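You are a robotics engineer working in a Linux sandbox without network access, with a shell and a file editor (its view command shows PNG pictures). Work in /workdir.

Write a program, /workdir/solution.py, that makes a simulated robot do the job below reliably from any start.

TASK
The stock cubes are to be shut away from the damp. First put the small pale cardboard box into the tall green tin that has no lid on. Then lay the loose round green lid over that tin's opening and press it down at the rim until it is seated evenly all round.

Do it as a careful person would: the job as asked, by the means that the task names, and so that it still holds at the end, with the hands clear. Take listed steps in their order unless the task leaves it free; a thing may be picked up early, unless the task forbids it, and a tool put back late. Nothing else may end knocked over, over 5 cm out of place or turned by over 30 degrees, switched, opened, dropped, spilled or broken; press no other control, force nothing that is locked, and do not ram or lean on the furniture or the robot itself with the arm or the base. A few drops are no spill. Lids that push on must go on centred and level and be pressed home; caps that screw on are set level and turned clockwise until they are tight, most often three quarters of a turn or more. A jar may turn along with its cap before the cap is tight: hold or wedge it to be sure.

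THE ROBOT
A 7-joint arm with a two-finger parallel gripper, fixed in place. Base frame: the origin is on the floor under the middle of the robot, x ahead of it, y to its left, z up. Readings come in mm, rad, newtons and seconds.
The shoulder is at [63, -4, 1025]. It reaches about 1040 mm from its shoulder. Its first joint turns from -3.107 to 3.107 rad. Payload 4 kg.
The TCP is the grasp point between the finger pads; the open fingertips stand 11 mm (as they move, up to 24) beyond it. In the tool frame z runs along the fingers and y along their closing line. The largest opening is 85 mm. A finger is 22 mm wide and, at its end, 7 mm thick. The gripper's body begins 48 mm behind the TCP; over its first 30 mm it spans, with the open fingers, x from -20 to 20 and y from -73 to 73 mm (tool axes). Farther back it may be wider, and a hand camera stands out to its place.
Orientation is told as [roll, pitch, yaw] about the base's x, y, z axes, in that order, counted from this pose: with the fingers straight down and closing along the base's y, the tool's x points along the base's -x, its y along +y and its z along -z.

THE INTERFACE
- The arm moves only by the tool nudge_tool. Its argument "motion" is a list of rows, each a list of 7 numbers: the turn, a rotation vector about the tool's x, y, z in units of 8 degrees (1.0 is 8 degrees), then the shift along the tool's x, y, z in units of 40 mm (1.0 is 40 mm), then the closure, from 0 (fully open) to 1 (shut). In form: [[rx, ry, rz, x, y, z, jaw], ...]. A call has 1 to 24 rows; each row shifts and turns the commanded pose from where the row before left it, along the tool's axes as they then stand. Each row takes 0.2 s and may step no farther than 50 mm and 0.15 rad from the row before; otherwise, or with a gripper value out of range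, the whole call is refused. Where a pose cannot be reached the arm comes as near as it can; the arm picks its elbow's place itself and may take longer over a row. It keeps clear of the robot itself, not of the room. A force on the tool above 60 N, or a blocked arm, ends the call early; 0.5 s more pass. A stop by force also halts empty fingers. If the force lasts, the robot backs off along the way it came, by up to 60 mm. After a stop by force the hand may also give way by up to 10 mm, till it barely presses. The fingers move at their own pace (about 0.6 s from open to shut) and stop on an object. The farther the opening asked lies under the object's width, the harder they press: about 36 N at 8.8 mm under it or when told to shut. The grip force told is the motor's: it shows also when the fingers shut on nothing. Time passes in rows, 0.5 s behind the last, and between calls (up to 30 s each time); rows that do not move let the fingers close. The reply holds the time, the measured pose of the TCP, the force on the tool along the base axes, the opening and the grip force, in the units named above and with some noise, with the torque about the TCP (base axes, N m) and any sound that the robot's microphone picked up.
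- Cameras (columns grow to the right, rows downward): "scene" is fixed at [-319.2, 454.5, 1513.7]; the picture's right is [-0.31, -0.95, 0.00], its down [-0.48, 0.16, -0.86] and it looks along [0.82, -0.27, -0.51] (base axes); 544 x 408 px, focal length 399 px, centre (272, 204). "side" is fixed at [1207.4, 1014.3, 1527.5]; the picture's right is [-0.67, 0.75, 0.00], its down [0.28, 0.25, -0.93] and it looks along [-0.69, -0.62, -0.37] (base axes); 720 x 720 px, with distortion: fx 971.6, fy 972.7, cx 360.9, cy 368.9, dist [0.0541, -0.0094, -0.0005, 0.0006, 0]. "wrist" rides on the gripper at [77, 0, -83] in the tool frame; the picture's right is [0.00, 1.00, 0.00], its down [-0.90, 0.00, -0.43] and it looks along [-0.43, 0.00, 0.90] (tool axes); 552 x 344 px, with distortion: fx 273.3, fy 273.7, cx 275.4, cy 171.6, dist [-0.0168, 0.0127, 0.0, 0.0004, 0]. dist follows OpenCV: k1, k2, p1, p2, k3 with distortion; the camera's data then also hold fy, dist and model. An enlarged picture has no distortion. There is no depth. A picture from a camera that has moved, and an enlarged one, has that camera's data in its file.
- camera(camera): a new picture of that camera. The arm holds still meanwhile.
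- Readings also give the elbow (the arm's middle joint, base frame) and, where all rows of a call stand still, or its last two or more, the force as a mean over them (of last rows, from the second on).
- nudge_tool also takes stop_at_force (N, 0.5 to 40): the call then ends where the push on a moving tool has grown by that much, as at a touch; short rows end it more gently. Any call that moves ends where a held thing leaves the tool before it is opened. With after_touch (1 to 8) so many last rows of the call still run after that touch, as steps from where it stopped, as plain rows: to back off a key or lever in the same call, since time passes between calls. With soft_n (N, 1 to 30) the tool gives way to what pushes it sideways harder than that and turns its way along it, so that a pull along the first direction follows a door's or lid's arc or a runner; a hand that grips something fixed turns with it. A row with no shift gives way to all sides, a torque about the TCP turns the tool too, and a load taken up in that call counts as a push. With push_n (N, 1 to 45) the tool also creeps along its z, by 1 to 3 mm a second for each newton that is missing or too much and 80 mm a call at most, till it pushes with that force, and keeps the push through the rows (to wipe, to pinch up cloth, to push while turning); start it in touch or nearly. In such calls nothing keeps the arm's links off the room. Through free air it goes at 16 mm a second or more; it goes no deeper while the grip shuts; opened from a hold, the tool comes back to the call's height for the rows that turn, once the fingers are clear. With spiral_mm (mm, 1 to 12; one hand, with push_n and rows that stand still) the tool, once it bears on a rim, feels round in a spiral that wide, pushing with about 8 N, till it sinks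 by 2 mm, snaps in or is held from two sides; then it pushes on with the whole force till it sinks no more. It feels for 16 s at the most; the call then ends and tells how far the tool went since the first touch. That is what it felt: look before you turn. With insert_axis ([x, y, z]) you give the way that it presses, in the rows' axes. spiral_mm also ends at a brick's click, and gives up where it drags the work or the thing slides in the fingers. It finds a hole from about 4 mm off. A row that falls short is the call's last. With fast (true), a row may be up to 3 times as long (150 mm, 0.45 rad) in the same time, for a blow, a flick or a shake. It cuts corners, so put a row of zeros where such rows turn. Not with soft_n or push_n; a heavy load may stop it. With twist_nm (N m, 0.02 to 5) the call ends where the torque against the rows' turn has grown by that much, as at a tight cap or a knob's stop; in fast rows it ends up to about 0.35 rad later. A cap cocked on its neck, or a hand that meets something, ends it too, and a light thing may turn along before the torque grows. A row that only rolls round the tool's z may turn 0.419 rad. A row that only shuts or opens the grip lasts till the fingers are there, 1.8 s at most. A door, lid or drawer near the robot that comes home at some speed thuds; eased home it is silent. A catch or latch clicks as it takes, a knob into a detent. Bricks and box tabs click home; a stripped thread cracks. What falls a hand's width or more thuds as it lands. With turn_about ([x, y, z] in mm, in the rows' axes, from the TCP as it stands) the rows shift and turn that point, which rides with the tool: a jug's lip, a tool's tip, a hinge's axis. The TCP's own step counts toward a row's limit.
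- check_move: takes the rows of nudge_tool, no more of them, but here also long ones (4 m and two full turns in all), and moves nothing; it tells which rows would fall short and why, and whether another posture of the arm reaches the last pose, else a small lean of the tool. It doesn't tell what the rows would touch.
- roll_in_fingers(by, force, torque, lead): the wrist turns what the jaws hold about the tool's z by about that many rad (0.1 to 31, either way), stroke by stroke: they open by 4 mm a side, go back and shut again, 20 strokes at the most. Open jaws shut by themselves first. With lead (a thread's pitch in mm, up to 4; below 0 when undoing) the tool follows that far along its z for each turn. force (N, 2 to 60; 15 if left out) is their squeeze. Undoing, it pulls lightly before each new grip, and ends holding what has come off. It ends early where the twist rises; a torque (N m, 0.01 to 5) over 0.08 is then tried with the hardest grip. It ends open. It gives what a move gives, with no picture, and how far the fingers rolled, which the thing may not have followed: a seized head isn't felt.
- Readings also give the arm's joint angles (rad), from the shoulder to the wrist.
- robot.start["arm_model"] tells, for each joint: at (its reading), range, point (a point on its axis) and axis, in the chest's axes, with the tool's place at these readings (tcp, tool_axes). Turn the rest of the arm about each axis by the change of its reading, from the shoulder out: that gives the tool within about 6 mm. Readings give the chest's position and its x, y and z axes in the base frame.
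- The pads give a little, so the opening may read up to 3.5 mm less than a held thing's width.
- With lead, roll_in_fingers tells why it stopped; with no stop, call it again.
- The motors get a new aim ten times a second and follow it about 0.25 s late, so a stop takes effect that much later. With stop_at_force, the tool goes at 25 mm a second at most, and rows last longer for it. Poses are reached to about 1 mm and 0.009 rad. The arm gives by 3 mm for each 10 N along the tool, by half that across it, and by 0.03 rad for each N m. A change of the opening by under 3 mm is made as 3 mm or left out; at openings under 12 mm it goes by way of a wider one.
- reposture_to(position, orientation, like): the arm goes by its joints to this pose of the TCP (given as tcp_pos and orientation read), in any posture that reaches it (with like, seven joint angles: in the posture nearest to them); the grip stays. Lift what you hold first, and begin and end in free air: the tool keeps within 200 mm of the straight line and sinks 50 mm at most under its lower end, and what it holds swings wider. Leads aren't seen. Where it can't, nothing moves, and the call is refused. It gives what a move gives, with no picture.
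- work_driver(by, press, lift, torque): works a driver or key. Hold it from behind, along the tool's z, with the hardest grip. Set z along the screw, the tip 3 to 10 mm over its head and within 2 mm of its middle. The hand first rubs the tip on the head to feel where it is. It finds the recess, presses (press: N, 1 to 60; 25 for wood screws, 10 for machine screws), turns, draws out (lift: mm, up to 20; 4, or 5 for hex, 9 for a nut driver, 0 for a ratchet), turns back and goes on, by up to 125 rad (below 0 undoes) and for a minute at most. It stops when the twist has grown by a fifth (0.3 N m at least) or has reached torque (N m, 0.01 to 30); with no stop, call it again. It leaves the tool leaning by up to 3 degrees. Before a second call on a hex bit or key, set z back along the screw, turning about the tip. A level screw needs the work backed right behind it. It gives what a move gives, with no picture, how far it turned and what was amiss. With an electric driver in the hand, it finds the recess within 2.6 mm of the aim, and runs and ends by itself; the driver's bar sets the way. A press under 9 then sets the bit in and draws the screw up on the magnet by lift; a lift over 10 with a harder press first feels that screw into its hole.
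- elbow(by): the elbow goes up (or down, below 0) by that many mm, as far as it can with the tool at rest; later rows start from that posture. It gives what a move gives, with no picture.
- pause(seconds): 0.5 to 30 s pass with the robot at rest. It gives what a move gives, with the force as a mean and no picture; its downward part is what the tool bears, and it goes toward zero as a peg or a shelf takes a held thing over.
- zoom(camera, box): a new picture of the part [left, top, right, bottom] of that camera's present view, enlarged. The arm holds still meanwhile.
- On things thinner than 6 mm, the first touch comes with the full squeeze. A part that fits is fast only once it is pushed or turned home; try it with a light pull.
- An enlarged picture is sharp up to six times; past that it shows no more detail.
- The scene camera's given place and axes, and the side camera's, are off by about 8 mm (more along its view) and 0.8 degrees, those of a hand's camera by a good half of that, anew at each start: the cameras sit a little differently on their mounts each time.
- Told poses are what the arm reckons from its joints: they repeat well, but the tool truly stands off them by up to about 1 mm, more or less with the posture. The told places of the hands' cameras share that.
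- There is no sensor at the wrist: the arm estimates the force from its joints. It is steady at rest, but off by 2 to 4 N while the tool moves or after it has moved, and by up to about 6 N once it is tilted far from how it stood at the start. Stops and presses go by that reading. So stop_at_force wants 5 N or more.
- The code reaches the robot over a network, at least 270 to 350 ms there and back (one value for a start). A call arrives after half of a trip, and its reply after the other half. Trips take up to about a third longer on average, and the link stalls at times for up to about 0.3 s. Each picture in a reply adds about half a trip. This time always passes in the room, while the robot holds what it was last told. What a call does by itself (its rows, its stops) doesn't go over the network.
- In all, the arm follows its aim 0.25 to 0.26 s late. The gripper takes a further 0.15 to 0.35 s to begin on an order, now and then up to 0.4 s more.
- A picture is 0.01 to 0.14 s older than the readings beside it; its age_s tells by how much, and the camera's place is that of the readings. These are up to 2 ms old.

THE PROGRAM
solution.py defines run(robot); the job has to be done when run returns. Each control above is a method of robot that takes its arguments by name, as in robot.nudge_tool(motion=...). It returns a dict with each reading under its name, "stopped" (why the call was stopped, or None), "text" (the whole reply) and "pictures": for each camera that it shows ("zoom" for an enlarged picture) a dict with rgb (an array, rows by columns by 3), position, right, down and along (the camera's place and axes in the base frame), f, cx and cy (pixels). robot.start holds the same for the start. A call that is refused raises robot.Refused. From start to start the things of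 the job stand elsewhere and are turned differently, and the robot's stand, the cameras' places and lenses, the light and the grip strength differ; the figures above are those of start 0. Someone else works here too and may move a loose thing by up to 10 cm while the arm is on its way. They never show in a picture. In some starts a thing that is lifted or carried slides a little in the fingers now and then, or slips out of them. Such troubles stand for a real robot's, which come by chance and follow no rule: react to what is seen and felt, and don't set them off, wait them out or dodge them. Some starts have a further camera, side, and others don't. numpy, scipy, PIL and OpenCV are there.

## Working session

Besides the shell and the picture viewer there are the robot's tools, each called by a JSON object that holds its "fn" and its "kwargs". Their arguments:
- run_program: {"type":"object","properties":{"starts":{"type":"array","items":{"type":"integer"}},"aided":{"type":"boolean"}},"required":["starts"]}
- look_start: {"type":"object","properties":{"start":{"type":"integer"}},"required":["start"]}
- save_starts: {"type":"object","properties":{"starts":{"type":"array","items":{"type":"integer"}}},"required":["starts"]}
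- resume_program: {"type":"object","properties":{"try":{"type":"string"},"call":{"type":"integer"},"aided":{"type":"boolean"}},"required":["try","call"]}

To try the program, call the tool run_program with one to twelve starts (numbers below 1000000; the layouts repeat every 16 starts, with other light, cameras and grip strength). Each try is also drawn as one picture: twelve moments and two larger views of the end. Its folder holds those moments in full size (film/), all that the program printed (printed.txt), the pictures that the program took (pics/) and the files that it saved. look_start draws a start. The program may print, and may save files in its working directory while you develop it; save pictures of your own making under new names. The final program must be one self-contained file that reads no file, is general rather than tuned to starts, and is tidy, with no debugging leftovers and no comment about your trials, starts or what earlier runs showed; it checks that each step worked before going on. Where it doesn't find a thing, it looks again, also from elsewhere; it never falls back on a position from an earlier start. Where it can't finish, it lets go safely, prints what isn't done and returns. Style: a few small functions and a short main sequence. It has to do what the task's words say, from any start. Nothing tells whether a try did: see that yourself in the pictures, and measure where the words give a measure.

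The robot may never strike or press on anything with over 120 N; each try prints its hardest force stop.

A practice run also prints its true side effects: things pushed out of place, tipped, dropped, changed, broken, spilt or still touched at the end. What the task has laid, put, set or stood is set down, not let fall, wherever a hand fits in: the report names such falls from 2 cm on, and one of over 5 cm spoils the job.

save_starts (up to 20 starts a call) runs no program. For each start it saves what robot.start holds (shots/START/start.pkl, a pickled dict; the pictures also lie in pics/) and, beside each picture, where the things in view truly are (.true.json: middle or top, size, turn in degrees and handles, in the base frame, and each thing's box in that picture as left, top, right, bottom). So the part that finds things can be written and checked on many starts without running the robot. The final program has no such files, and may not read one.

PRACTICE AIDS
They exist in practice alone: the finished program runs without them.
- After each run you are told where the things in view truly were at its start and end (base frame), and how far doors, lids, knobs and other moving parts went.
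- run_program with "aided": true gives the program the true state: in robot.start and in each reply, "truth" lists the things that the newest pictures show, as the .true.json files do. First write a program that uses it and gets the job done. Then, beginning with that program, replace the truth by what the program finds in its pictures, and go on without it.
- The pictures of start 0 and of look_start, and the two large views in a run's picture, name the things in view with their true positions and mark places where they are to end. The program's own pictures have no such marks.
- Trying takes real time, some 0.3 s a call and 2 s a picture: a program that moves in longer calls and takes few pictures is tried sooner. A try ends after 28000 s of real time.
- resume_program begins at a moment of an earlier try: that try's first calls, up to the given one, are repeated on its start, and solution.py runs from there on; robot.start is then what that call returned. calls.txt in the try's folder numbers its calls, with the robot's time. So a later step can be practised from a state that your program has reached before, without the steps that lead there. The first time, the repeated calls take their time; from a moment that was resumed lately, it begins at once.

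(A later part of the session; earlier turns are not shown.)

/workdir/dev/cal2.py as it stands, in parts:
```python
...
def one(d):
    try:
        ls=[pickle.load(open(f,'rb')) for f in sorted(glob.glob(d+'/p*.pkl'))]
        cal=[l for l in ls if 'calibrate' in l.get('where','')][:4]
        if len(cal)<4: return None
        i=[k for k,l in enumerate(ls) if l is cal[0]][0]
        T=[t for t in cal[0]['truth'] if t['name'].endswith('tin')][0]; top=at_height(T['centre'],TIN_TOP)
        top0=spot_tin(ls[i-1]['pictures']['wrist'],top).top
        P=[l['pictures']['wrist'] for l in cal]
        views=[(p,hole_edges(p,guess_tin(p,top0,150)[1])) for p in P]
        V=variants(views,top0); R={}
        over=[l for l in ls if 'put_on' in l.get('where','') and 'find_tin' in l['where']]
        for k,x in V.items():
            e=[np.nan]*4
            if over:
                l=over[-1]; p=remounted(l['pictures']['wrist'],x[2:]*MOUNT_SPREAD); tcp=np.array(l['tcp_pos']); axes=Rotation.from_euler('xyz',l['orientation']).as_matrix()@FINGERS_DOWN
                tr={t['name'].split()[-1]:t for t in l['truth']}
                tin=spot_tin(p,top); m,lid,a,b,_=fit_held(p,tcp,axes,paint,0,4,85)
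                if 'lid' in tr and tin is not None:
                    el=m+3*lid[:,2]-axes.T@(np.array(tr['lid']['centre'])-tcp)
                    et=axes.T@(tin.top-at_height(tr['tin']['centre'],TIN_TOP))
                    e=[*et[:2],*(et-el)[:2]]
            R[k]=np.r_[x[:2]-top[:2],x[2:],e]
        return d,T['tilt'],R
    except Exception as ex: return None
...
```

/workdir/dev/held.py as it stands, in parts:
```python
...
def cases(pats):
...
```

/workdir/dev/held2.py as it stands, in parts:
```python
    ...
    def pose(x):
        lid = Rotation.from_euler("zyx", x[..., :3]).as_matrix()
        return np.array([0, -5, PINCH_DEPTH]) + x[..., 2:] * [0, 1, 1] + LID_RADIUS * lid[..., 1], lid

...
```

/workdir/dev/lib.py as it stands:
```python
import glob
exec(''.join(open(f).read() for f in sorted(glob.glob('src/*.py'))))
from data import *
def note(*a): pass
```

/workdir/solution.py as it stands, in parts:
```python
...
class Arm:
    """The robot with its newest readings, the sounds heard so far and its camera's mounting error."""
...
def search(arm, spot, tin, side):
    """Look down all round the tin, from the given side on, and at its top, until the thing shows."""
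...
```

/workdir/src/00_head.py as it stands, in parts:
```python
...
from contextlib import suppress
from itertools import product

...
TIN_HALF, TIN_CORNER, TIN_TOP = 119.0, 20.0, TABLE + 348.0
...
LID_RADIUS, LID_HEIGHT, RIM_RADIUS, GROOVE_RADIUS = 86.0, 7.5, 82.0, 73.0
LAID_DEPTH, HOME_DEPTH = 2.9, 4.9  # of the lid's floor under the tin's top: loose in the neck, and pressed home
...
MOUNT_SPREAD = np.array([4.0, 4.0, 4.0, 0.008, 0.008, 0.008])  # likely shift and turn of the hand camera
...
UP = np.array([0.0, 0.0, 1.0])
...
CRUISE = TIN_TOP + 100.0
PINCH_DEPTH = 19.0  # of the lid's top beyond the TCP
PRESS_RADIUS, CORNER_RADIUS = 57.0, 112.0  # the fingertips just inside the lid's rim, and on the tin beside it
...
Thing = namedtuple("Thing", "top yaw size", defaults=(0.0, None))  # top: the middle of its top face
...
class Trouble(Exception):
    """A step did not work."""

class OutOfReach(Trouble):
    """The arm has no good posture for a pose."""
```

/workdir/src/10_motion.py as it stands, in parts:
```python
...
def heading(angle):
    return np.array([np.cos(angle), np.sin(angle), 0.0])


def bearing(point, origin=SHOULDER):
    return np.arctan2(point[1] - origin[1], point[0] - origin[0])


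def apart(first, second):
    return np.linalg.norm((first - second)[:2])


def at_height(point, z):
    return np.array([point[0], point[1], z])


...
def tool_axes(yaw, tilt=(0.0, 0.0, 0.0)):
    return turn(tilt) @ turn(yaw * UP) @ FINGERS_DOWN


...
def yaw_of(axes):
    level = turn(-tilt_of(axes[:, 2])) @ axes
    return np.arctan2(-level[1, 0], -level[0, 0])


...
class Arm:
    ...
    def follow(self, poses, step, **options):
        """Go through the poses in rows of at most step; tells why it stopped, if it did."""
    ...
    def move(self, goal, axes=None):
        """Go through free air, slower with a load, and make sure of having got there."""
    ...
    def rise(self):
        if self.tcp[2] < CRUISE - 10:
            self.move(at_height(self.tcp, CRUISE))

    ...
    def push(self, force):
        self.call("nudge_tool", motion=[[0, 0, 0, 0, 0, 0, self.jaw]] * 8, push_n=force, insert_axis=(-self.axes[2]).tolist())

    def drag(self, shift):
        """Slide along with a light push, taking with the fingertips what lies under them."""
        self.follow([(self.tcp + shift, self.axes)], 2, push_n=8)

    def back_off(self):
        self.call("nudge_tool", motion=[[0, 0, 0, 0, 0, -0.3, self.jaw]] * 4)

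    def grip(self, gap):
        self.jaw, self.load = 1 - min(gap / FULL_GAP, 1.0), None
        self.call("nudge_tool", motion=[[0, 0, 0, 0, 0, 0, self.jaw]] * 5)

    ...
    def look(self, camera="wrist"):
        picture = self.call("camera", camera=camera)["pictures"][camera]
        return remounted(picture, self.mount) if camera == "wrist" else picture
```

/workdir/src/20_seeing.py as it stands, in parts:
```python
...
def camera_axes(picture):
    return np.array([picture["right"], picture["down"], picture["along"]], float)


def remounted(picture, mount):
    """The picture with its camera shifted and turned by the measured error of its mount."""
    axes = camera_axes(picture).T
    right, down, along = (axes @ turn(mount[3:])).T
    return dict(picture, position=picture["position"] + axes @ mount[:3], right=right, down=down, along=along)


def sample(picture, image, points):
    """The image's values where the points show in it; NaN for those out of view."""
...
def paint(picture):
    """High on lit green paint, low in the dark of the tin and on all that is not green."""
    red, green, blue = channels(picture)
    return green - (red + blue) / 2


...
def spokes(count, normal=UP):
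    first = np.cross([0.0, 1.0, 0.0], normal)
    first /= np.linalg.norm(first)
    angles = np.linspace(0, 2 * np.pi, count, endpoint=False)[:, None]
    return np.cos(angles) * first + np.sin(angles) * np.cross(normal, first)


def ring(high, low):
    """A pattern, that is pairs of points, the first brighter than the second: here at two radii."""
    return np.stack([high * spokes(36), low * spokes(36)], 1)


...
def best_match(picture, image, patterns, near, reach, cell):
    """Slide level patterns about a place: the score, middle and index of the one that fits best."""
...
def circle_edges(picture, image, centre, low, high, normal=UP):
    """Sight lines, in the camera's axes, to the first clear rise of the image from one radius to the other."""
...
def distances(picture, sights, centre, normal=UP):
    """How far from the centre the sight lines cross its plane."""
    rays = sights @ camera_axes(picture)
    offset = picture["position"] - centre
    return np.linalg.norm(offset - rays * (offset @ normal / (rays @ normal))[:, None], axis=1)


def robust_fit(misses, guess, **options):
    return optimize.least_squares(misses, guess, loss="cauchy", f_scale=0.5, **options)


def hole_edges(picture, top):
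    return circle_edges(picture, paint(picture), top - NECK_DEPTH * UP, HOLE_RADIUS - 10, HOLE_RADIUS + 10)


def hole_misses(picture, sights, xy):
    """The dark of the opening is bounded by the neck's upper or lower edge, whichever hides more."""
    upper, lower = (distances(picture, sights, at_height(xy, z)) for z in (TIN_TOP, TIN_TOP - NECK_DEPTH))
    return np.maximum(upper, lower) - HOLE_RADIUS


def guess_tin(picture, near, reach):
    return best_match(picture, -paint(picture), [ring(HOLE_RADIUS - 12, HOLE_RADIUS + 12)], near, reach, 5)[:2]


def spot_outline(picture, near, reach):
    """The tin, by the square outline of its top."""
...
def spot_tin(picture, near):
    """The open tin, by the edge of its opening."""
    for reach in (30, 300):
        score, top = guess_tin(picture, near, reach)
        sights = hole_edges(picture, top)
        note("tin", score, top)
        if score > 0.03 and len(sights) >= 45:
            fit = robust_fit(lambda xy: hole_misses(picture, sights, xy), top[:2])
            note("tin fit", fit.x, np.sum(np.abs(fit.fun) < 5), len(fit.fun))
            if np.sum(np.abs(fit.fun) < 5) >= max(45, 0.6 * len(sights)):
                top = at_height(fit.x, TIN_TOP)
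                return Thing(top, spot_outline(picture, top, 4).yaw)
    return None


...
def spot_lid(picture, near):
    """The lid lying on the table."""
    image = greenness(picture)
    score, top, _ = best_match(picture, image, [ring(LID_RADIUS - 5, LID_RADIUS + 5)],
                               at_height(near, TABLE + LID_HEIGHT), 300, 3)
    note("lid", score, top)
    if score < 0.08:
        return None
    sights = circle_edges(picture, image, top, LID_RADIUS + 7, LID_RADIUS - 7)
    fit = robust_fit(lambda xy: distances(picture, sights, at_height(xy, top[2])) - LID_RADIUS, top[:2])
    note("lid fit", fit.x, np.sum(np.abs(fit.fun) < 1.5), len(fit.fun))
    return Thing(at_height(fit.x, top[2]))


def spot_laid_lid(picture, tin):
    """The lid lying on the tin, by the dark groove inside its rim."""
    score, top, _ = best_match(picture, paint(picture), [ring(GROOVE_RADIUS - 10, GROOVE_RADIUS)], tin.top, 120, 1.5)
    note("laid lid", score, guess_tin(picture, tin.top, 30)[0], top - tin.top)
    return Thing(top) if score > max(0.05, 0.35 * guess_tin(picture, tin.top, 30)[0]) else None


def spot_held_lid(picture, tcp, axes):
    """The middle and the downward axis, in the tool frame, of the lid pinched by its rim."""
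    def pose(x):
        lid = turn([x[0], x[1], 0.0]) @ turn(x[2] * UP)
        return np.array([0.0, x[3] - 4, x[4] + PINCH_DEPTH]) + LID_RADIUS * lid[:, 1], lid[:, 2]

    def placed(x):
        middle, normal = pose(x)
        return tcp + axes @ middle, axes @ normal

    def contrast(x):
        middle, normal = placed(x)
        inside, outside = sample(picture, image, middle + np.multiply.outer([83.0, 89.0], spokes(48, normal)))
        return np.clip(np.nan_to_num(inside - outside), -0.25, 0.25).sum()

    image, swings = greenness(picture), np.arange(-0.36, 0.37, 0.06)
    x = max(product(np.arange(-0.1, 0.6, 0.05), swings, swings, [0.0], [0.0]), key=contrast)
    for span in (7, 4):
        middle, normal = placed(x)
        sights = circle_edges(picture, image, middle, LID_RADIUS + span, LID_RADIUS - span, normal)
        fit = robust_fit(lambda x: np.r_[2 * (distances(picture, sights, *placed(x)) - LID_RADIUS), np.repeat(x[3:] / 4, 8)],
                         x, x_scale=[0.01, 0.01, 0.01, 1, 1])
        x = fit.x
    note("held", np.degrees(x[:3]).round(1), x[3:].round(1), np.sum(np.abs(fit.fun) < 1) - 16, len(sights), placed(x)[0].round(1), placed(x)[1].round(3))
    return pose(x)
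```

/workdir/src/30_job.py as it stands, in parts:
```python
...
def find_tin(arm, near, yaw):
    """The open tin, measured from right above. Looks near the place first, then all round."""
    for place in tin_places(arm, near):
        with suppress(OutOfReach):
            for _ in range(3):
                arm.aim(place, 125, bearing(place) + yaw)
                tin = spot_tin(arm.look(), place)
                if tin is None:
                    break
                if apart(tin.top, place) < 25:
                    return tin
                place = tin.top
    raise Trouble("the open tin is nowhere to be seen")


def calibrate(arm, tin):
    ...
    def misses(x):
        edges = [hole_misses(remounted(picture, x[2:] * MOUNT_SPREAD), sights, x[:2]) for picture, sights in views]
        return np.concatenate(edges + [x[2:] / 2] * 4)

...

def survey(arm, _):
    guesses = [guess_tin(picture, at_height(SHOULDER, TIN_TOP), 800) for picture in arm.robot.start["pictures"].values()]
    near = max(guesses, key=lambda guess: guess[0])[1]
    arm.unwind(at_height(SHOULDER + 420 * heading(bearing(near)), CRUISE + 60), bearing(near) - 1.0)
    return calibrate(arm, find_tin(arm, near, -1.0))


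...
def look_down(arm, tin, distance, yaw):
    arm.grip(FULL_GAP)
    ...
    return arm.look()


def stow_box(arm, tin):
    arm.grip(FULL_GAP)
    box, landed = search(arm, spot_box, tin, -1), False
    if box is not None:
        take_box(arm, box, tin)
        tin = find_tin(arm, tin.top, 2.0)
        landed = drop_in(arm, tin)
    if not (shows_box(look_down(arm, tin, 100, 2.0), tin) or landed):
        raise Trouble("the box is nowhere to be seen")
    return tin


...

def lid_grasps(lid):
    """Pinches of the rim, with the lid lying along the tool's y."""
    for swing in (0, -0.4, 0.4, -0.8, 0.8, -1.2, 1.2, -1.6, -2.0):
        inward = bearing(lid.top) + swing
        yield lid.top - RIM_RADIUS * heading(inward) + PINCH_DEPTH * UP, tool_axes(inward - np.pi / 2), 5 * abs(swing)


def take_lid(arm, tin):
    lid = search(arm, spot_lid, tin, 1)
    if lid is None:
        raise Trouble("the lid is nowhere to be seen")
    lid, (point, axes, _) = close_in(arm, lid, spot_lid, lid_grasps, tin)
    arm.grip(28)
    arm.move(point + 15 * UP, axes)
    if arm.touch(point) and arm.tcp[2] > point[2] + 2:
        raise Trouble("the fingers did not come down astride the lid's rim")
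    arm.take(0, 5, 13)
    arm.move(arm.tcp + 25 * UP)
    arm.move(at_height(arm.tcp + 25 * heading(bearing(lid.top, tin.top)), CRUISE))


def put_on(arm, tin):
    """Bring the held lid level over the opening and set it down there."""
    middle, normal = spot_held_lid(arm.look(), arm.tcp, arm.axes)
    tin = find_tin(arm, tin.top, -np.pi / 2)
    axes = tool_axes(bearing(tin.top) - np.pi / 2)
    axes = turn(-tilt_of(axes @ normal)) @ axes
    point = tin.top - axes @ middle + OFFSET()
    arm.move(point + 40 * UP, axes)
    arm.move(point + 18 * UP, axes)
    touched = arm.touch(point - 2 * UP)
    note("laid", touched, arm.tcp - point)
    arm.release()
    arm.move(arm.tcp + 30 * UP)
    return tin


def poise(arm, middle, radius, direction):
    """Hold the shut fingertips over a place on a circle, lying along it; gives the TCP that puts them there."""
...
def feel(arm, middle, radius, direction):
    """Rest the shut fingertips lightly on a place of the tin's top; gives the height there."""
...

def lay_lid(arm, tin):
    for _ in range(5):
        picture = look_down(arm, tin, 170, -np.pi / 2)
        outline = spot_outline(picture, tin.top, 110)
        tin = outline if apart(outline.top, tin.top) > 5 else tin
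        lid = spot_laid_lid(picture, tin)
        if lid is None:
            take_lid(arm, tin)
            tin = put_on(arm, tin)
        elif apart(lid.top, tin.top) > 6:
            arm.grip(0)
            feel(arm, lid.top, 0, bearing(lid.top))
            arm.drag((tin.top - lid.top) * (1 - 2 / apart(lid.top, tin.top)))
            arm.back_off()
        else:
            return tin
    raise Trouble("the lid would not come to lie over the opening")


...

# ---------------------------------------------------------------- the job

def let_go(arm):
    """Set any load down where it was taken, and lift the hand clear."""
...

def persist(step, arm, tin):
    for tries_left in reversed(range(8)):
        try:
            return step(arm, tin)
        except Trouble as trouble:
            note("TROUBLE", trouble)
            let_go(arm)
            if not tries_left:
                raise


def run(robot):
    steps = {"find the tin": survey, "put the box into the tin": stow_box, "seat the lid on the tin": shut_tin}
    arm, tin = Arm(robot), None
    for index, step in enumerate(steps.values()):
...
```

```bash
cd /workdir && sed -n '28,85p' runs/061_start44/log.txt | cut -c1-230 | sed 's/run\/persist\///; s/orientation//' 
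```

```text
19 30.1 persist/stow_box/take_box/close_in/travel/move nudge {'motion': 3} [634.6, 128.5, 1167.3] [-0.058, 0.075, 2.644] F [0.4, 2.0, 1.2] gap 85.1 0.0 J [0.3, 0.7, 0.4, 0.4, -0.3, 1.9, -0.6]  
20 32.5 persist/stow_box/take_box/close_in/travel/move nudge {'motion': 8} [634.8, 129.7, 867.5] [0.0, 0.002, 2.66] F [-1.0, 0.4, 1.1] gap 85.1 0.0 J [0.4, 0.8, 0.3, 1.2, -0.3, 1.1, -0.5]  
21 persist/stow_box/take_box/close_in/look camera {'camera': 'wrist'}  [('box', [631.0, 129.0, 756.0], 152.0, 0), ('tin', [462.0, 310.0, 894.0], 86.0, 0)]
   # box 0.71 Thing(top=array([634.05, 129.02, 792.  ]), yaw=np.float64(2.722713633111154), size=(88.0, 24.0, 72.0))
22 35.5 persist/stow_box/take_box/grip nudge {'motion': 5} [634.6, 129.5, 867.2] [0.0, 0.003, 2.658] F [-0.9, 0.6, 0.7] gap 56.0 0.0 J [0.4, 0.8, 0.3, 1.2, -0.3, 1.1, -0.5]  
23 36.8 persist/stow_box/take_box/move nudge {'motion': 2} [636.9, 126.1, 821.5] [-0.005, -0.003, 2.651] F [0.0, 0.3, 1.5] gap 56.0 0.2 J [0.4, 0.9, 0.3, 1.3, -0.3, 1.0, -0.5]  
24 40.0 persist/stow_box/take_box/touch nudge {'motion': 12, 'stop_at_force': 6} [636.9, 126.0, 777.1] [-0.005, -0.003, 2.651] F [2.4, -0.4, 0.6] gap 56.0 0.1 J [0.4, 0.9, 0.3, 1.3, -0.3, 1.0, -0.5]  
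25 42.5 persist/stow_box/take_box/take/grip nudge {'motion': 5} [637.0, 125.9, 777.4] [-0.005, -0.003, 2.651] F [2.3, -0.3, 0.6] gap 23.7 21.8 J [0.4, 0.9, 0.3, 1.3, -0.3, 1.0, -0.5]  
26 46.3 persist/stow_box/take_box/rise/move nudge {'motion': 16} [636.7, 127.3, 1130.1] [-0.019, 0.017, 2.649] F [1.0, 1.1, 0.0] gap 17.3 0.1 J [0.3, 0.7, 0.4, 0.5, -0.3, 1.9, -0.6] stopped in row 15: the held thing left the tool;
   # TROUBLE the load slipped out of the fingers
27 48.4 persist/let_go/release/grip nudge {'motion': 5} [636.6, 127.2, 1130.1] [-0.021, 0.017, 2.649] F [0.5, 0.7, -0.5] gap 29.1 0.1 J [0.3, 0.7, 0.4, 0.5, -0.3, 1.9, -0.6]  
28 49.4 persist/let_go/rise/move nudge {'motion': 1} [636.4, 127.0, 1167.4] [-0.075, 0.079, 2.648] F [1.7, 0.2, -1.7] gap 29.1 0.0 J [0.3, 0.7, 0.4, 0.5, -0.3, 1.9, -0.6]  
29 52.1 persist/stow_box/grip nudge {'motion': 5} [636.0, 127.3, 1168.4] [-0.075, 0.079, 2.648] F [1.3, 0.1, -1.8] gap 85.1 0.0 J [0.3, 0.7, 0.4, 0.5, -0.3, 1.9, -0.6]  
30 53.5 persist/stow_box/search/aim/travel/move nudge {'motion': 3} [631.7, 53.0, 1217.9] [-0.152, 0.112, 2.391] F [0.3, -0.4, -0.9] gap 85.1 0.1 J [0.2, 0.6, 0.4, 0.5, -0.3, 1.9, -0.7]  
31 persist/stow_box/search/look camera {'camera': 'wrist'}  [('box', [658.0, 172.0, 732.0], 151.0, 90), ('tin', [462.0, 310.0, 894.0], 86.0, 0)]
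   # box 0.75 Thing(top=array([657.05, 171.02, 744.  ]), yaw=np.float64(2.722713633111154), size=(88.0, 72.0, 24.0))
   # grasp 37.42 26.87 [659.05 171.02 742.  ] [ 0.12  0.22 -0.  ]
32 56.4 persist/stow_box/take_box/close_in/travel/move nudge {'motion': 5} [658.9, 172.2, 1167.5] [-0.254, 0.033, 2.677] F [0.2, -0.4, 0.5] gap 85.1 0.0 J [0.2, 0.7, 0.3, 0.4, -0.4, 1.8, -0.7]  
33 59.1 persist/stow_box/take_box/close_in/travel/move nudge {'motion': 9} [659.0, 171.4, 831.6] [0.0, -0.256, 2.66] F [-0.6, 0.0, -1.4] gap 85.1 0.1 J [0.3, 1.1, 0.3, 0.7, -0.4, 1.5, -0.6]  
34 persist/stow_box/take_box/close_in/look camera {'camera': 'wrist'}  [('box', [658.0, 172.0, 732.0], 151.0, 90), ('tin', [462.0, 310.0, 894.0], 86.0, 0)]
   # box 0.6 Thing(top=array([659.05, 171.02, 744.  ]), yaw=np.float64(2.722713633111154), size=(88.0, 72.0, 24.0))
35 61.7 persist/stow_box/take_box/grip nudge {'motion': 5} [659.4, 171.7, 832.1] [-0.002, -0.254, 2.662] F [-0.6, 0.1, -0.6] gap 85.1 0.0 J [0.3, 1.1, 0.3, 0.7, -0.4, 1.5, -0.6]  
36 62.9 persist/stow_box/take_box/move nudge {'motion': 2} [660.2, 170.9, 787.0] [-0.001, -0.255, 2.653] F [0.5, 0.9, 2.9] gap 85.1 0.1 J [0.3, 1.2, 0.2, 0.8, -0.4, 1.5, -0.6]  
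37 66.1 persist/stow_box/take_box/touch nudge {'motion': 12, 'stop_at_force': 6} [659.9, 171.0, 741.8] [-0.001, -0.255, 2.653] F [0.8, 1.5, 0.6] gap 85.1 0.1 J [0.3, 1.2, 0.2, 0.8, -0.4, 1.4, -0.5]  
38 68.8 persist/stow_box/take_box/take/grip nudge {'motion': 5} [659.7, 171.4, 743.4] [0.0, -0.251, 2.653] F [1.6, 1.2, 1.9] gap 71.5 21.3 J [0.3, 1.2, 0.2, 0.8, -0.4, 1.4, -0.5]  
39 70.5 persist/stow_box/take_box/rise/move nudge {'motion': 17} [659.4, 170.6, 848.0] [-0.004, -0.248, 2.653] F [1.1, 0.3, 0.4] gap 65.6 0.1 J [0.3, 1.1, 0.2, 0.7, -0.4, 1.6, -0.6] stopped in row 5: the held thing left the tool; 
   # TROUBLE the load slipped out of the fingers
40 72.8 persist/let_go/release/grip nudge {'motion': 5} [659.6, 170.8, 848.5] [-0.005, -0.25, 2.653] F [0.9, 0.1, 0.5] gap 77.6 0.0 J [0.3, 1.1, 0.2, 0.7, -0.4, 1.6, -0.6]  
41 75.3 persist/let_go/rise/move nudge {'motion': 8} [659.0, 171.0, 1167.3] [-0.265, 0.028, 2.679] F [0.5, 0.7, 0.0] gap 77.6 0.0 J [0.2, 0.7, 0.2, 0.5, -0.4, 1.8, -0.7]  
42 77.4 persist/stow_box/grip nudge {'motion': 5} [659.0, 170.9, 1168.0] [-0.265, 0.03, 2.681] F [0.1, -0.2, -0.1] gap 85.1 0.0 J [0.2, 0.7, 0.2, 0.5, -0.4, 1.8, -0.7]  
43 79.0 persist/stow_box/search/aim/travel/move nudge {'motion': 4} [631.3, 53.3, 1218.1] [-0.152, 0.108, 2.389] F [1.3, 1.2, -0.8] gap 85.1 0.2 J [0.2, 0.6, 0.3, 0.5, -0.2, 1.9, -0.8]  
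44 persist/stow_box/search/look camera {'camera': 'wrist'}  [('box', [657.0, 172.0, 732.0], 151.0, 90), ('tin', [462.0, 310.0, 894.0], 86.0, 0)]
   # box 0.75 Thing(top=array([657.05, 171.02, 744.  ]), yaw=np.float64(2.722713633111154), size=(88.0, 72.0, 24.0))
   # grasp 37.23 26.86 [658.05 171.02 742.  ] [ 0.12  0.22 -0.  ]
45 81.7 persist/stow_box/take_box/close_in/travel/move nudge {'motion': 5} [658.5, 172.1, 1167.6] [-0.253, 0.035, 2.688] F [1.9, 1.1, 1.3] gap 85.1 0.1 J [0.2, 0.7, 0.2, 0.4, -0.3, 1.8, -0.7]  
46 84.3 persist/stow_box/take_box/close_in/travel/move nudge {'motion': 9} [659.5, 172.5, 833.1] [-0.009, -0.253, 2.655] F [2.1, 0.2, 1.1] gap 85.1 0.0 J [0.3, 1.1, 0.2, 0.7, -0.3, 1.5, -0.6]  
47 persist/stow_box/take_box/close_in/look camera {'camera': 'wrist'}  [('box', [657.0, 172.0, 732.0], 151.0, 90), ('tin', [462.0, 310.0, 894.0], 86.0, 0)]
   # box 0.6 Thing(top=array([658.05, 167.02, 744.  ]), yaw=np.float64(2.722713633111154), size=(88.0, 72.0, 24.0))
48 86.9 persist/stow_box/take_box/grip nudge {'motion': 5} [658.6, 171.5, 831.9] [-0.009, -0.253, 2.655] F [1.5, 0.6, 0.6] gap 85.1 0.1 J [0.3, 1.1, 0.2, 0.7, -0.3, 1.5, -0.6]  
49 88.1 persist/stow_box/take_box/move nudge {'motion': 2} [659.2, 171.2, 786.3] [0.002, -0.248, 2.651] F [0.2, 0.3, 0.0] gap 85.1 0.0 J [0.3, 1.2, 0.2, 0.8, -0.3, 1.4, -0.6]  
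50 91.1 persist/stow_box/take_box/touch nudge {'motion': 12, 'stop_at_force': 6} [659.7, 171.7, 756.8] [0.0, -0.246, 2.653] F [0.2, 0.3, 1.8] gap 85.1 0.1 J [0.3, 1.2, 0.2, 0.8, -0.3, 1.4, -0.6] stopped in row 10: the force on the
51 92.2 persist/stow_box/take_box/move nudge {'motion': 1} [658.6, 171.3, 762.1] [0.002, -0.248, 2.651] F [0.4, -0.1, 0.7] gap 85.1 0.0 J [0.3, 1.2, 0.2, 0.8, -0.3, 1.4, -0.6]  
   # TROUBLE the fingers met something on the way down to the box
52 94.0 persist/let_go/release/grip nudge {'motion': 5} [659.0, 171.4, 762.3] [0.002, -0.246, 2.651] F [0.5, 0.0, 1.2] gap 85.1 0.2 J [0.3, 1.2, 0.2, 0.8, -0.3, 1.4, -0.6]  
53 97.1 persist/let_go/rise/move nudge {'motion': 11} [659.8, 170.4, 1169.1] [-0.258, 0.03, 2.677] F [1.0, 0.3, 0.7] gap 85.1 0.0 J [0.2, 0.7, 0.2, 0.4, -0.3, 1.8, -0.7]  
54 99.0 persist/stow_box/grip nudge {'motion': 5} [659.7, 170.6, 1168.8] [-0.257, 0.029, 2.678] F [1.3, 0.7, 0.6] gap 85.1 0.1 J [0.2, 0.7, 0.2, 0.4, -0.3, 1.8, -0.7]  
55 100.7 persist/stow_box/search/aim/travel/move nudge {'motion': 4} [630.7, 53.9, 1218.4] [-0.155, 0.115, 2.389] F [0.7, 0.1, -0.7] gap 85.1 0.1 J [0.2, 0.6, 0.3, 0.5, -0.2, 1.9, -0.8]  
56 persist/stow_box/search/look camera {'camera': 'wrist'}  [('box', [711.0, 217.0, 732.0], 151.0, 90), ('tin', [462.0, 310.0, 894.0], 86.0, 0)]
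   # box 0.68 Thing(top=array([713.05, 215.02, 744.  ]), yaw=np.float64(2.5132741228718345), size=(88.0, 72.0, 24.0))
   # grasp 40.83 17.18 [712.05 217.02 742.  ] [ 0.29  0.13 -0.  ]
57 103.4 persist/stow_box/take_box/close_in/travel/move nudge {'motion': 5} [712.6, 217.8, 1167.3] [-0.494, 0.058, 2.709] F [1.5, 0.4, 1.4] gap 85.1 0.0 J [0.2, 0.8, 0.1, 0.5, -0.4, 1.6, -0.6]  
58 106.0 persist/stow_box/take_box/close_in/travel/move nudge {'motion': 9} [711.6, 218.1, 833.1] [-0.206, -0.253, 2.683] F [0.7, 0.5, 1.6] gap 85.1 0.0 J [0.2, 1.2, 0.1, 0.5, -0.4, 1.5, -0.6]  
59 persist/stow_box/take_box/close_in/look camera {'camera': 'wrist'}  [('box', [711.0, 217.0, 732.0], 151.0, 90), ('tin', [462.0, 310.0, 894.0], 86.0, 0)]
   # box 0.64 Thing(top=array([712.05, 213.02, 744.  ]), yaw=np.float64(2.5132741228718345), size=(88.0, 72.0, 24.0))
60 108.6 persist/stow_box/take_box/grip nudge {'motion': 5} [711.5, 218.4, 832.4] [-0.204, -0.253, 2.681] F [0.0, 0.5, 1.6] gap 85.1 0.1 J [0.2, 1.2, 0.1, 0.5, -0.4, 1.5, -0.6]  
61 109.8 persist/stow_box/take_box/move nudge {'motion': 2} [713.5, 215.5, 786.4] [-0.208, -0.249, 2.674] F [1.3, 0.0, 1.1] gap 85.1 0.1 J [0.2, 1.2, 0.1, 0.6, -0.4, 1.4, -0.6]  
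62 113.0 persist/stow_box/take_box/touch nudge {'motion': 12, 'stop_at_force': 6} [713.1, 215.7, 742.4] [-0.206, -0.249, 2.674] F [-0.2, 0.5, 0.8] gap 85.1 0.1 J [0.2, 1.3, 0.1, 0.6, -0.4, 1.3, -0.5]  
63 115.3 persist/stow_box/take_box/take/grip nudge {'motion': 5} [714.7, 215.1, 745.2] [-0.204, -0.243, 2.672] F [1.6, -2.5, 4.6] gap 73.6 26.6 J [0.2, 1.3, 0.1, 0.6, -0.4, 1.3, -0.5]  
```

```bash
cd /workdir && cp -r src src_old2 && python - <<'E'
import re
def sub(f,a,b):
    s=open(f).read(); assert s.count(a)==1,(f,a,s.count(a)); open(f,'w').write(s.replace(a,b))
def between(f,a,b,new):
    s=open(f).read(); i=s.index(a); j=s.index(b,i) if b else len(s); open(f,'w').write(s[:i]+new+s[j:])
H,M,S,J=[f'src/{n}.py' for n in ('00_head','10_motion','20_seeing','30_job')]
sub(H,'from itertools import product','from functools import partial\nfrom itertools import product')
sub(H,'''class OutOfReach(Trouble):
    """The arm has no good posture for a pose."""
''','''class OutOfReach(Trouble):
    """The arm has no good posture for a pose."""


class Unseen(Trouble):
    """A whole search did not find a thing."""
''')
between(S,'def robust_fit','def hole_edges','''def robust_fit(misses, guess, pull=0.0):
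    """The values that best explain the misses, outliers aside, pulled toward zero by those weights; and what stays."""
    def terms(x):
        miss = misses(x)
        return np.r_[np.sign(miss) * np.sqrt(np.log1p((2 * miss) ** 2)), x * pull]

    x = optimize.least_squares(terms, guess, x_scale="jac").x
    return x, np.abs(misses(x))


''')
between(S,'            fit = robust_fit(lambda xy: hole_misses','                return Thing(top, spot_outline','''            xy, misses = robust_fit(partial(hole_misses, picture, sights), top[:2])
            note("tin fit", xy, np.sum(misses < 5), len(misses))
            if np.sum(misses < 5) >= max(45, 0.6 * len(sights)):
                top = at_height(xy, TIN_TOP)
''')
between(S,'    fit = robust_fit(lambda xy: distances','def spot_laid_lid','''    xy, misses = robust_fit(lambda xy: distances(picture, sights, at_height(xy, top[2])) - LID_RADIUS, top[:2])
    note("lid fit", xy, np.sum(misses < 1.5), len(misses))
    return Thing(at_height(xy, top[2]))


''')
between(S,'def spot_laid_lid',None,'''def spot_laid_lid(picture, tin):
    """The lid lying on the tin, by the dark groove inside its rim."""
    image, groove = paint(picture), [ring(GROOVE_RADIUS - 10, GROOVE_RADIUS)]
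    score, top, _ = best_match(picture, image, groove, tin.top, 120, 1.5)
    note("laid lid", score, guess_tin(picture, tin.top, 30)[0], top - tin.top)
    return Thing(top) if score > max(0.05, 0.35 * guess_tin(picture, tin.top, 30)[0]) else None


def held_pose(x):
    """The middle and axes of a lid that has swung, rolled, drooped and slid (along y, z) by x in the pinch."""
    axes = Rotation.from_euler("zyx", x[..., :3]).as_matrix()
    return [0.0, -5.0, PINCH_DEPTH] + x[..., 2:] * [0, 1, 1] + LID_RADIUS * axes[..., 1], axes


def spot_held_lid(picture, tcp, axes):
    """The middle and the downward axis, in the tool frame, of the lid pinched by its rim."""
    def misses(x):
        middle, lid = held_pose(x)
        return 2 * (distances(picture, sights, middle, lid[:, 2]) - LID_RADIUS + 1)

    right, down, along = camera_axes(picture) @ axes
    picture = dict(picture, position=(picture["position"] - tcp) @ axes, right=right, down=down, along=along)
    image = paint(picture)
    guesses = np.array(list(product(np.arange(-0.24, 0.25, 0.03), np.arange(-0.12, 0.13, 0.04),
                                    np.arange(-0.1, 0.6, 0.03), [0], [0])))
    middles, lids = held_pose(guesses)
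    circles = spokes(48) @ lids.transpose(0, 2, 1)
    rim, outside = (sample(picture, image, middles[:, None] + (LID_RADIUS + step) * circles) for step in (-3, 3))
    x = guesses[np.clip(np.nan_to_num(rim - outside), -0.2, 0.2).sum(1).argmax()]
    for span in (7, 4):
        middle, lid = held_pose(x)
        sights = circle_edges(picture, image, middle, LID_RADIUS + span, LID_RADIUS - span, lid[:, 2])
        x, left = robust_fit(misses, x, [0, 140, 0, 1.4, 1.4])
    note("held", np.degrees(x[[2, 1, 0]]).round(1), x[3:].round(1), np.sum(left < 1), len(sights))
    if np.sum(left < 1) < max(15, 0.4 * len(sights)):
        raise Trouble("the lid does not show clearly in the hand")
    middle, lid = held_pose(x)
    return middle, lid[:, 2]
''')
between(J,'        edges = [hole_misses','def survey','''        return np.concatenate([hole_misses(remounted(picture, x[2:] * MOUNT_SPREAD), sights, x[:2])
                               for picture, sights in views])

    x, left = robust_fit(misses, np.r_[tin.top[:2], np.zeros(6)], [0, 0] + [2.5] * 6)
    note("cal", x.round(2), np.mean(left < 1))
    if np.mean(left < 1) < 0.7:
        raise Trouble("the hand camera's views of the tin do not agree")
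    arm.mount = x[2:] * MOUNT_SPREAD
    return Thing(at_height(x, TIN_TOP), tin.yaw)


''')
sub(J,'raise Trouble("the open tin is nowhere','raise Unseen("the open tin is nowhere')
sub(J,'raise Trouble("the box is nowhere','raise Unseen("the box is nowhere')
sub(J,'raise Trouble("the lid is nowhere','raise Unseen("the lid is nowhere')
between(J,'def lid_grasps','def take_lid','''def lid_grasps(tin, lid):
    """Pinches of the rim, with the lid lying along the tool's y; best on the side away from the tin."""
    for swing in np.arange(-2.8, 3.0, 0.4):
        inward = bearing(tin.top, lid.top) + swing
        yield lid.top - RIM_RADIUS * heading(inward) + PINCH_DEPTH * UP, tool_axes(inward - np.pi / 2), 5 * abs(swing)


''')
sub(J,'spot_lid, lid_grasps, tin)','spot_lid, partial(lid_grasps, tin), tin)')
sub(J,'''    middle, normal = spot_held_lid(arm.look(), arm.tcp, arm.axes)
    tin = find_tin(arm, tin.top, -np.pi / 2)
''','''    arm.move(at_height(tin.top - LID_RADIUS * arm.axes[:, 1], CRUISE), tool_axes(yaw_of(arm.axes)))
    tin = find_tin(arm, tin.top, -np.pi / 2)
    middle, normal = spot_held_lid(arm.look(), arm.tcp, arm.axes)
''')
between(J,'def lay_lid','# ---------------------------------------------------------------- the job','''def draw_in(arm, lid, tin):
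    """Slide a lid that lies well off the opening toward it, by the side that the tin's top bears."""
    offset, direction = apart(lid.top, tin.top), bearing(lid.top, tin.top)
    arm.grip(0)
    feel(arm, tin.top, min(offset + PRESS_RADIUS, 100), direction)
    arm.drag((5 - offset) * heading(direction))
    arm.back_off()


def lay_lid(arm, tin):
    """Get the lid to lie over the opening; gives the tin and the lid as they then stand."""
    for _ in range(5):
        picture = look_down(arm, tin, 170, -np.pi / 2)
        outline = spot_outline(picture, tin.top, 110)
        tin = outline if apart(outline.top, tin.top) > 5 else tin
        lid = spot_laid_lid(picture, tin)
        if lid is None:
            take_lid(arm, tin)
            tin = put_on(arm, tin)
        elif apart(lid.top, tin.top) > 15:
            draw_in(arm, lid, tin)
        else:
            return tin, lid
    raise Trouble("the lid would not come to lie over the opening")


def ease_in(arm, direction, level):
    """While the lid rides on the neck under the fingertips, draw it inward, so that it drops in."""
    for _ in range(6):
        note("ease", arm.tip_height - level, arm.tcp[:2], arm.state["force"])
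        if level - arm.tip_height > LAID_DEPTH - 1:
            return
        arm.drag(-5 * heading(direction))
    raise Trouble("the lid does not drop into the neck")


def press_rim(arm, lid, direction, level):
    """Press firmly just inside the rim, where the tin's top is at that level; gives the depth that stays."""
    tcp = poise(arm, at_height(lid.top, level), PRESS_RADIUS, direction)
    arm.follow([(tcp - (HOME_DEPTH + 1) * UP, arm.axes)], 2)
    first = arm.tip_height
    ease_in(arm, direction, level)
    for force in (20, 45, 5):
        arm.push(force)
        note("force", arm.state["force"]) if force == 45 else None
        if level - arm.tip_height > HOME_DEPTH + 5:
            raise Trouble("the lid is not where it was seen")
    depth = level - arm.tip_height
    arm.back_off()
    note("pressed", first - level, -depth)
    return depth


def seat_lid(arm, tin, lid):
    """Press all round the rim, the overhanging side first, till the lid stays at its full depth everywhere."""
    arm.grip(0)
    corners, sides = np.add.outer([tin.yaw + np.pi / 4, bearing(lid.top, tin.top)], np.arange(4) * np.pi / 2)
    heights = np.array([feel(arm, tin.top, CORNER_RADIUS, corner) for corner in corners])
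    levels = heights.mean() + np.cos(sides[:, None] - corners) @ heights / 2 * PRESS_RADIUS / CORNER_RADIUS
    note("plate", heights - TIN_TOP)
    for _ in range(2):
        depths = []
        for side, level in zip(sides, levels):
            depths.append(press_rim(arm, lid, side, level))
            lid = Thing(tin.top)
        if min(depths) > (LAID_DEPTH + HOME_DEPTH) / 2:
            arm.rise()
            look_down(arm, tin, 170, -np.pi / 2)
            return tin
    raise Trouble("the lid does not lie at its full depth all round")


def shut_tin(arm, tin):
    return seat_lid(arm, *lay_lid(arm, tin))


''')
between(J,'def persist','def run','''def persist(step, arm, tin):
    patience = 10
    while True:
        try:
            return step(arm, tin)
        except Trouble as trouble:
            note("TROUBLE", trouble)
            let_go(arm)
            patience -= 4 if isinstance(trouble, Unseen) else 1
            if patience <= 0:
                raise


''')
E
cat > dev/t_held.py <<'E'
import sys; sys.path.insert(0,'dev')
from held import *
import lib,time
lib.note=lambda *a: print(*a,end=' ')
np.set_printoptions(suppress=True,linewidth=200,precision=2)
E=[]
for f,w,p,tcp,axes,t in cases(sys.argv[1:]):
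    if 'find_tin' not in w: continue
    t0=time.time()
    try: m,n=spot_held_lid(p,tcp,axes)
    except Trouble as e: print(f,e); continue
    E.append(m+3*n-axes.T@(np.array(t['centre'])-tcp)); print(f[5:],E[-1],round(time.time()-t0,2))
print(np.mean(E,0),np.std(E,0))
E
python dev/t_held.py 051 061; cat dev/e17.py; grep -n "cal \[" runs/061_start47/log.txt; grep -n "^1[0-9][0-9] " runs/061_start47/log.txt | cut -c1-150 | head -30
```

```text
held [ 4.6 -0.1 -0.6] [-1.5  1.3] 38 54 051_start32/p110.pkl [-1.07  1.02  0.42] 0.13
held [ 3.3 -0.4 -1.5] [-0.1 -0.5] 42 62 051_start33/p129.pkl [ 0.32  0.1  -1.27] 0.11
held [ 7.5 -0.3 -5.6] [ 0.1 -0.5] 36 48 051_start34/p066.pkl [ 1.09 -0.3  -1.37] 0.11
held [ 5.1  0.1 -7.2] [-0.  -0.4] 33 44 051_start36/p060.pkl [ 2.09  0.6  -1.03] 0.26
held [10.9 -0.4 -2.1] [-1.6 -1. ] 54 68 051_start37/p058.pkl [-1.45 -1.24 -1.18] 0.1
held [ 7.7 -0.   0.3] [ 0.3 -0.8] 45 61 051_start38/p055.pkl [-1.11  0.47 -1.15] 0.1
held [13.5  1.   7.1] [ 1.  -0.4] 25 52 051_start39/p057.pkl [-0.79  0.29  5.52] 0.1
held [ 9.9 -0.5 -2.4] [ 0.1 -0.4] 26 46 061_start41/p055.pkl [0.42 0.98 0.89] 0.1
held [ 5.7 -0.1 -2.5] [ 0.3 -0.6] 35 52 061_start42/p057.pkl [ 1.49  0.42 -0.21] 0.11
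held [12.4 -0.4 -0.1] [-2.1 -0.8] 52 68 061_start43/p073.pkl [-1.53 -0.7   1.06] 0.22
held [20.3 -1.8 -6.2] [ 1.2 -2.6] 69 86 061_start44/p112.pkl [-0.16  2.55  0.  ] 0.19
held [ 6.6 -0.9 -7.3] [-1.2 -0.7] 36 47 061_start45/p055.pkl [-0.04  0.27 -0.74] 0.15
held [11.8 -0.5 -0.3] [-0.7 -0.5] 59 73 061_start46/p055.pkl [ 0.44 -0.32  0.46] 0.12
held [15.7 -2.4 -2.4] [-0.7 -1.9] 79 94 061_start47/p053.pkl [-3.24 -0.38 -0.03] 0.09
[-0.25  0.27  0.1 ] [1.34 0.88 1.7 ]
def run(robot):
    arm = Arm(robot); arm.jaw = 1.0
    z0 = arm.tip_height; tcp, axes = arm.tcp, arm.axes
    def lid():
        t = [t for t in arm.call("camera", camera="wrist")["truth"] if t["name"].endswith("lid")]
        return (t[0]["centre"], t[0]["foot_top_z"], t[0]["tilt"]) if t else None
    L = lid(); c = np.array(L[0]); inward = (c - tcp) * [1, 1, 0]; inward /= np.linalg.norm(inward)
    arm.push(45); note("45N", arm.tip_height - z0, arm.sounds, lid())
    for k in range(7):
        arm.follow([(arm.tcp + 10 * inward, arm.axes)], 2, push_n=40)
        note(apart(arm.tcp, c), arm.tip_height - z0, arm.state["force"], arm.sounds, lid())
    arm.back_off(); note(arm.sounds, lid())
17:   # cal [466.41 341.74   0.82   0.09  -0.77  -1.26  -0.13   3.54] 0.83
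128:100 199.9 persist/shut_tin/seat_lid/press_rim/poise/move nudge {'motion': 15} [451.7, 398.2, 1113.3] [0.007, 0.0, -2.88] F [-1.3, 0.2, 0.0] gap 0.
129:101 200.9 persist/shut_tin/seat_lid/press_rim/poise/move nudge {'motion': 1} [451.6, 398.4, 1105.5] [-0.003, 0.0, -2.878] F [-1.6, -0.6, 0.5] gap 
130:102 203.9 persist/shut_tin/seat_lid/press_rim nudge {'motion': 11} [452.0, 398.3, 1092.1] [-0.007, 0.005, -2.878] F [-1.6, -1.2, 10.7] gap 0.0 22.
131:103 205.1 persist/shut_tin/seat_lid/press_rim/drag nudge {'motion': 2, 'push_n': 8} [452.1, 397.8, 1092.2] [-0.011, 0.004, -2.877] F [-2.2, 2.2, 8
133:104 207.5 persist/shut_tin/seat_lid/press_rim/push nudge {'motion': 8, 'push_n': 20, 'insert_axis': [-0.003999989333341867, 0.01099969016990074, 0
134:105 209.9 persist/shut_tin/seat_lid/press_rim/push nudge {'motion': 8, 'push_n': 45, 'insert_axis': [-0.009999833334166661, 0.017998128071845056, 
136:106 212.4 persist/shut_tin/seat_lid/press_rim/push nudge {'motion': 8, 'push_n': 5, 'insert_axis': [-0.020998456534033816, 0.029988886437762225, 0
137:107 214.0 persist/shut_tin/seat_lid/press_rim/back_off nudge {'motion': 4} [453.0, 394.9, 1136.4] [-0.007, 0.002, -2.876] F [-1.7, 0.4, 0.3] gap 0
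139:108 215.0 persist/shut_tin/seat_lid/press_rim/poise/move nudge {'motion': 1} [452.9, 394.9, 1136.3] [-0.007, 0.002, -2.876] F [-1.9, 0.2, 0.5] gap
140:109 218.8 persist/shut_tin/seat_lid/press_rim/poise/move nudge {'motion': 15} [411.9, 327.9, 1114.3] [0.0, 0.0, -1.309] F [-0.9, -0.8, 0.6] gap 0.
141:110 219.8 persist/shut_tin/seat_lid/press_rim/poise/move nudge {'motion': 1} [411.3, 328.2, 1104.5] [-0.003, 0.0, -1.31] F [-2.2, -0.2, 0.3] gap 0
142:111 222.6 persist/shut_tin/seat_lid/press_rim nudge {'motion': 10} [411.4, 328.5, 1090.0] [0.002, 0.005, -1.311] F [-3.2, -2.2, 6.5] gap 0.0 21.9 
143:112 223.8 persist/shut_tin/seat_lid/press_rim/drag nudge {'motion': 2, 'push_n': 8} [413.1, 329.4, 1089.9] [-0.002, 0.005, -1.309] F [-6.6, -3.2, 
145:113 226.2 persist/shut_tin/seat_lid/press_rim/push nudge {'motion': 8, 'push_n': 20, 'insert_axis': [-0.004999979166692708, 0.001999973666735683, 
146:114 228.6 persist/shut_tin/seat_lid/press_rim/push nudge {'motion': 8, 'push_n': 45, 'insert_axis': [-0.013999542671148512, -0.004999489176737624,
148:115 231.1 persist/shut_tin/seat_lid/press_rim/push nudge {'motion': 8, 'push_n': 5, 'insert_axis': [-0.02599707076567654, -0.020991359455540915, 0
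149:116 232.7 persist/shut_tin/seat_lid/press_rim/back_off nudge {'motion': 4} [415.4, 330.4, 1135.0] [-0.002, 0.002, -1.311] F [-2.6, -0.2, 1.0] gap 
151:117 233.7 persist/shut_tin/seat_lid/press_rim/poise/move nudge {'motion': 1} [415.5, 330.3, 1134.9] [-0.002, 0.0, -1.311] F [-2.6, -0.2, 0.9] gap 
152:118 237.5 persist/shut_tin/seat_lid/press_rim/poise/move nudge {'motion': 15} [481.3, 288.6, 1113.6] [-0.002, -0.002, -2.878] F [-1.8, 0.7, 2.2] g
153:119 238.5 persist/shut_tin/seat_lid/press_rim/poise/move nudge {'motion': 1} [481.5, 287.7, 1105.4] [0.007, 0.0, -2.876] F [-0.1, 0.8, 2.8] gap 0.
154:120 241.5 persist/shut_tin/seat_lid/press_rim nudge {'motion': 11} [481.1, 289.0, 1086.2] [0.007, 0.0, -2.876] F [-2.3, -1.3, 1.4] gap 0.0 22.9 J 
155:121 243.9 persist/shut_tin/seat_lid/press_rim/push nudge {'motion': 8, 'push_n': 20, 'insert_axis': [2.168404344971009e-19, -0.006999942833473391,
157:122 246.7 persist/let_go/release/grip nudge {'motion': 5} [481.1, 292.8, 1053.2] [-0.002, 0.01, -2.873] F [-2.1, 0.2, 0.3] gap 12.0 0.1 J [0.6, 0.
158:123 248.1 persist/let_go/rise/move nudge {'motion': 3} [481.8, 289.8, 1163.7] [0.007, 0.005, -2.882] F [-1.5, 0.1, 0.8] gap 12.0 0.1 J [0.6, 0.5, 
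159:124 249.2 persist/let_go/rise/move nudge {'motion': 1} [481.6, 292.9, 1167.7] [-0.002, 0.009, -2.873] F [-0.8, 0.4, 0.4] gap 12.0 0.0 J [0.6, 0.5,
160:125 252.1 persist/shut_tin/lay_lid/look_down/grip nudge {'motion': 5} [481.1, 293.0, 1168.4] [-0.002, 0.01, -2.873] F [-0.9, 0.8, 1.2] gap 85.2 0.
161:126 256.7 persist/shut_tin/lay_lid/look_down/aim/travel/move nudge {'motion': 19} [455.4, 320.9, 1237.3] [0.131, 0.003, -0.869] F [-1.1, -1.1, -1.
162:127 persist/shut_tin/lay_lid/look_down/look camera {'camera': 'wrist'}  [('box', [468.0, 340.0, 760.0], 155.0, 0), ('tin', [465.0, 342.0, 894.0], 
165:128 259.9 persist/shut_tin/lay_lid/grip nudge {'motion': 5} [455.5, 320.9, 1237.3] [0.131, 0.004, -0.873] F [-1.0, -0.9, -1.3] gap 0.0 23.4 J [0.6
166:129 260.9 persist/shut_tin/lay_lid/feel/poise/move nudge {'motion': 1} [455.5, 320.9, 1237.3] [0.131, 0.004, -0.873] F [-1.1, -1.0, -1.3] gap 0.0 
```

```bash
cd /workdir && cat > dev/res.py <<'E'
# usage: res.py runs/DIR [offset x y]  -> solution.py resuming with shut_tin
import sys,re,glob
txt=open(sys.argv[1]+'/log.txt').read()
x=[float(v) for v in re.search(r'# cal \[([^\]]*)\]',txt).group(1).split()]
off=[float(v) for v in sys.argv[2:4]] or [0,0]
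s=''.join(open(f).read() for f in sorted(glob.glob('src/*.py')))
s+=f'''
def run(robot):
    arm = Arm(robot); x = np.array({x}); arm.mount = x[2:] * MOUNT_SPREAD
    tin = Thing(at_height(x, TIN_TOP))
    tin = Thing(tin.top, spot_outline(look_down(arm, tin, 170, -np.pi / 2), tin.top, 6).yaw)
    persist(shut_tin, arm, tin)
'''+open('dev/spy.py').read()+f'''
_offs = [np.array({off+[0]})]
def OFFSET(): return _offs.pop() if _offs else np.zeros(3)
'''
open('solution.py','w').write(s)
E
sed -i 's/        elif w.startswith(.pressed.)/        elif w.startswith("ease"): out.append("e%.1f"%float(v[1]))\n&/' dev/rep.py
python dev/res.py runs/061_start47; grep -n "lay_lid/look_down/look" runs/061_start47/log.txt | cut -c1-60 | head -5;  grep  "lay_lid/look_down/look" runs/061_start4[2356]/log.txt | cut -c1-80
```

```text
50:39 persist/shut_tin/lay_lid/look_down/look camera {'camer
85:62 persist/shut_tin/lay_lid/look_down/look camera {'camer
99:74 persist/shut_tin/lay_lid/look_down/look camera {'camer
162:127 persist/shut_tin/lay_lid/look_down/look camera {'cam
179:142 persist/shut_tin/lay_lid/look_down/look camera {'cam
runs/061_start42/log.txt:42 persist/shut_tin/lay_lid/look_down/look camera {'cam
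runs/061_start42/log.txt:66 persist/shut_tin/lay_lid/look_down/look camera {'cam
runs/061_start43/log.txt:42 persist/shut_tin/lay_lid/look_down/look camera {'cam
runs/061_start43/log.txt:59 persist/shut_tin/lay_lid/look_down/look camera {'cam
runs/061_start43/log.txt:82 persist/shut_tin/lay_lid/look_down/look camera {'cam
runs/061_start45/log.txt:41 persist/shut_tin/lay_lid/look_down/look camera {'cam
runs/061_start45/log.txt:64 persist/shut_tin/lay_lid/look_down/look camera {'cam
runs/061_start46/log.txt:41 persist/shut_tin/lay_lid/look_down/look camera {'cam
runs/061_start46/log.txt:64 persist/shut_tin/lay_lid/look_down/look camera {'cam
```

{"fn": "resume_program", "kwargs": {"try": "061_start47", "call": 127, "aided": true}}

```text
start 47: the program crashed; ended at 2199 s after 887 calls; force stops 0; side effects: none; picture: runs/062_start47/film.png
truly, at the start (base frame, mm): stock cube box middle [637.0, 173.0, 756.0], turned 145.0 degrees; stained cracker tin middle [465.0, 342.0, 894.0], turned -30.0 degrees
truly, at the end (base frame, mm): stock cube box middle [394.0, 334.0, 760.0], turned 155.0 degrees; stained cracker tin middle [393.0, 336.0, 894.0], turned -30.0 degrees; stained tin lid middle [393.0, 335.0, 1068.0], turned 111.0 degrees
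truly, parts that move: dial turns from 0 (shut) to 355 (open) degrees: 0 at the start, 0 to 0 on the way, 0 at the end
Traceback (most recent call last):
  File "solution.py", line 862, in _run
    return _main(spy)
  File "solution.py", line 831, in run
    persist(shut_tin, arm, tin)
    ~~~~~~~^^^^^^^^^^^^^^^^^^^^
  File "solution.py", line 807, in persist
    return step(arm, tin)
  File "solution.py", line 786, in shut_tin
    return seat_lid(arm, *lay_lid(arm, tin))
  File "solution.py", line 782, in seat_lid
    raise Trouble("the lid does not lie at its full depth all round")
<run_path>.Trouble: the lid does not lie at its full depth all round
```

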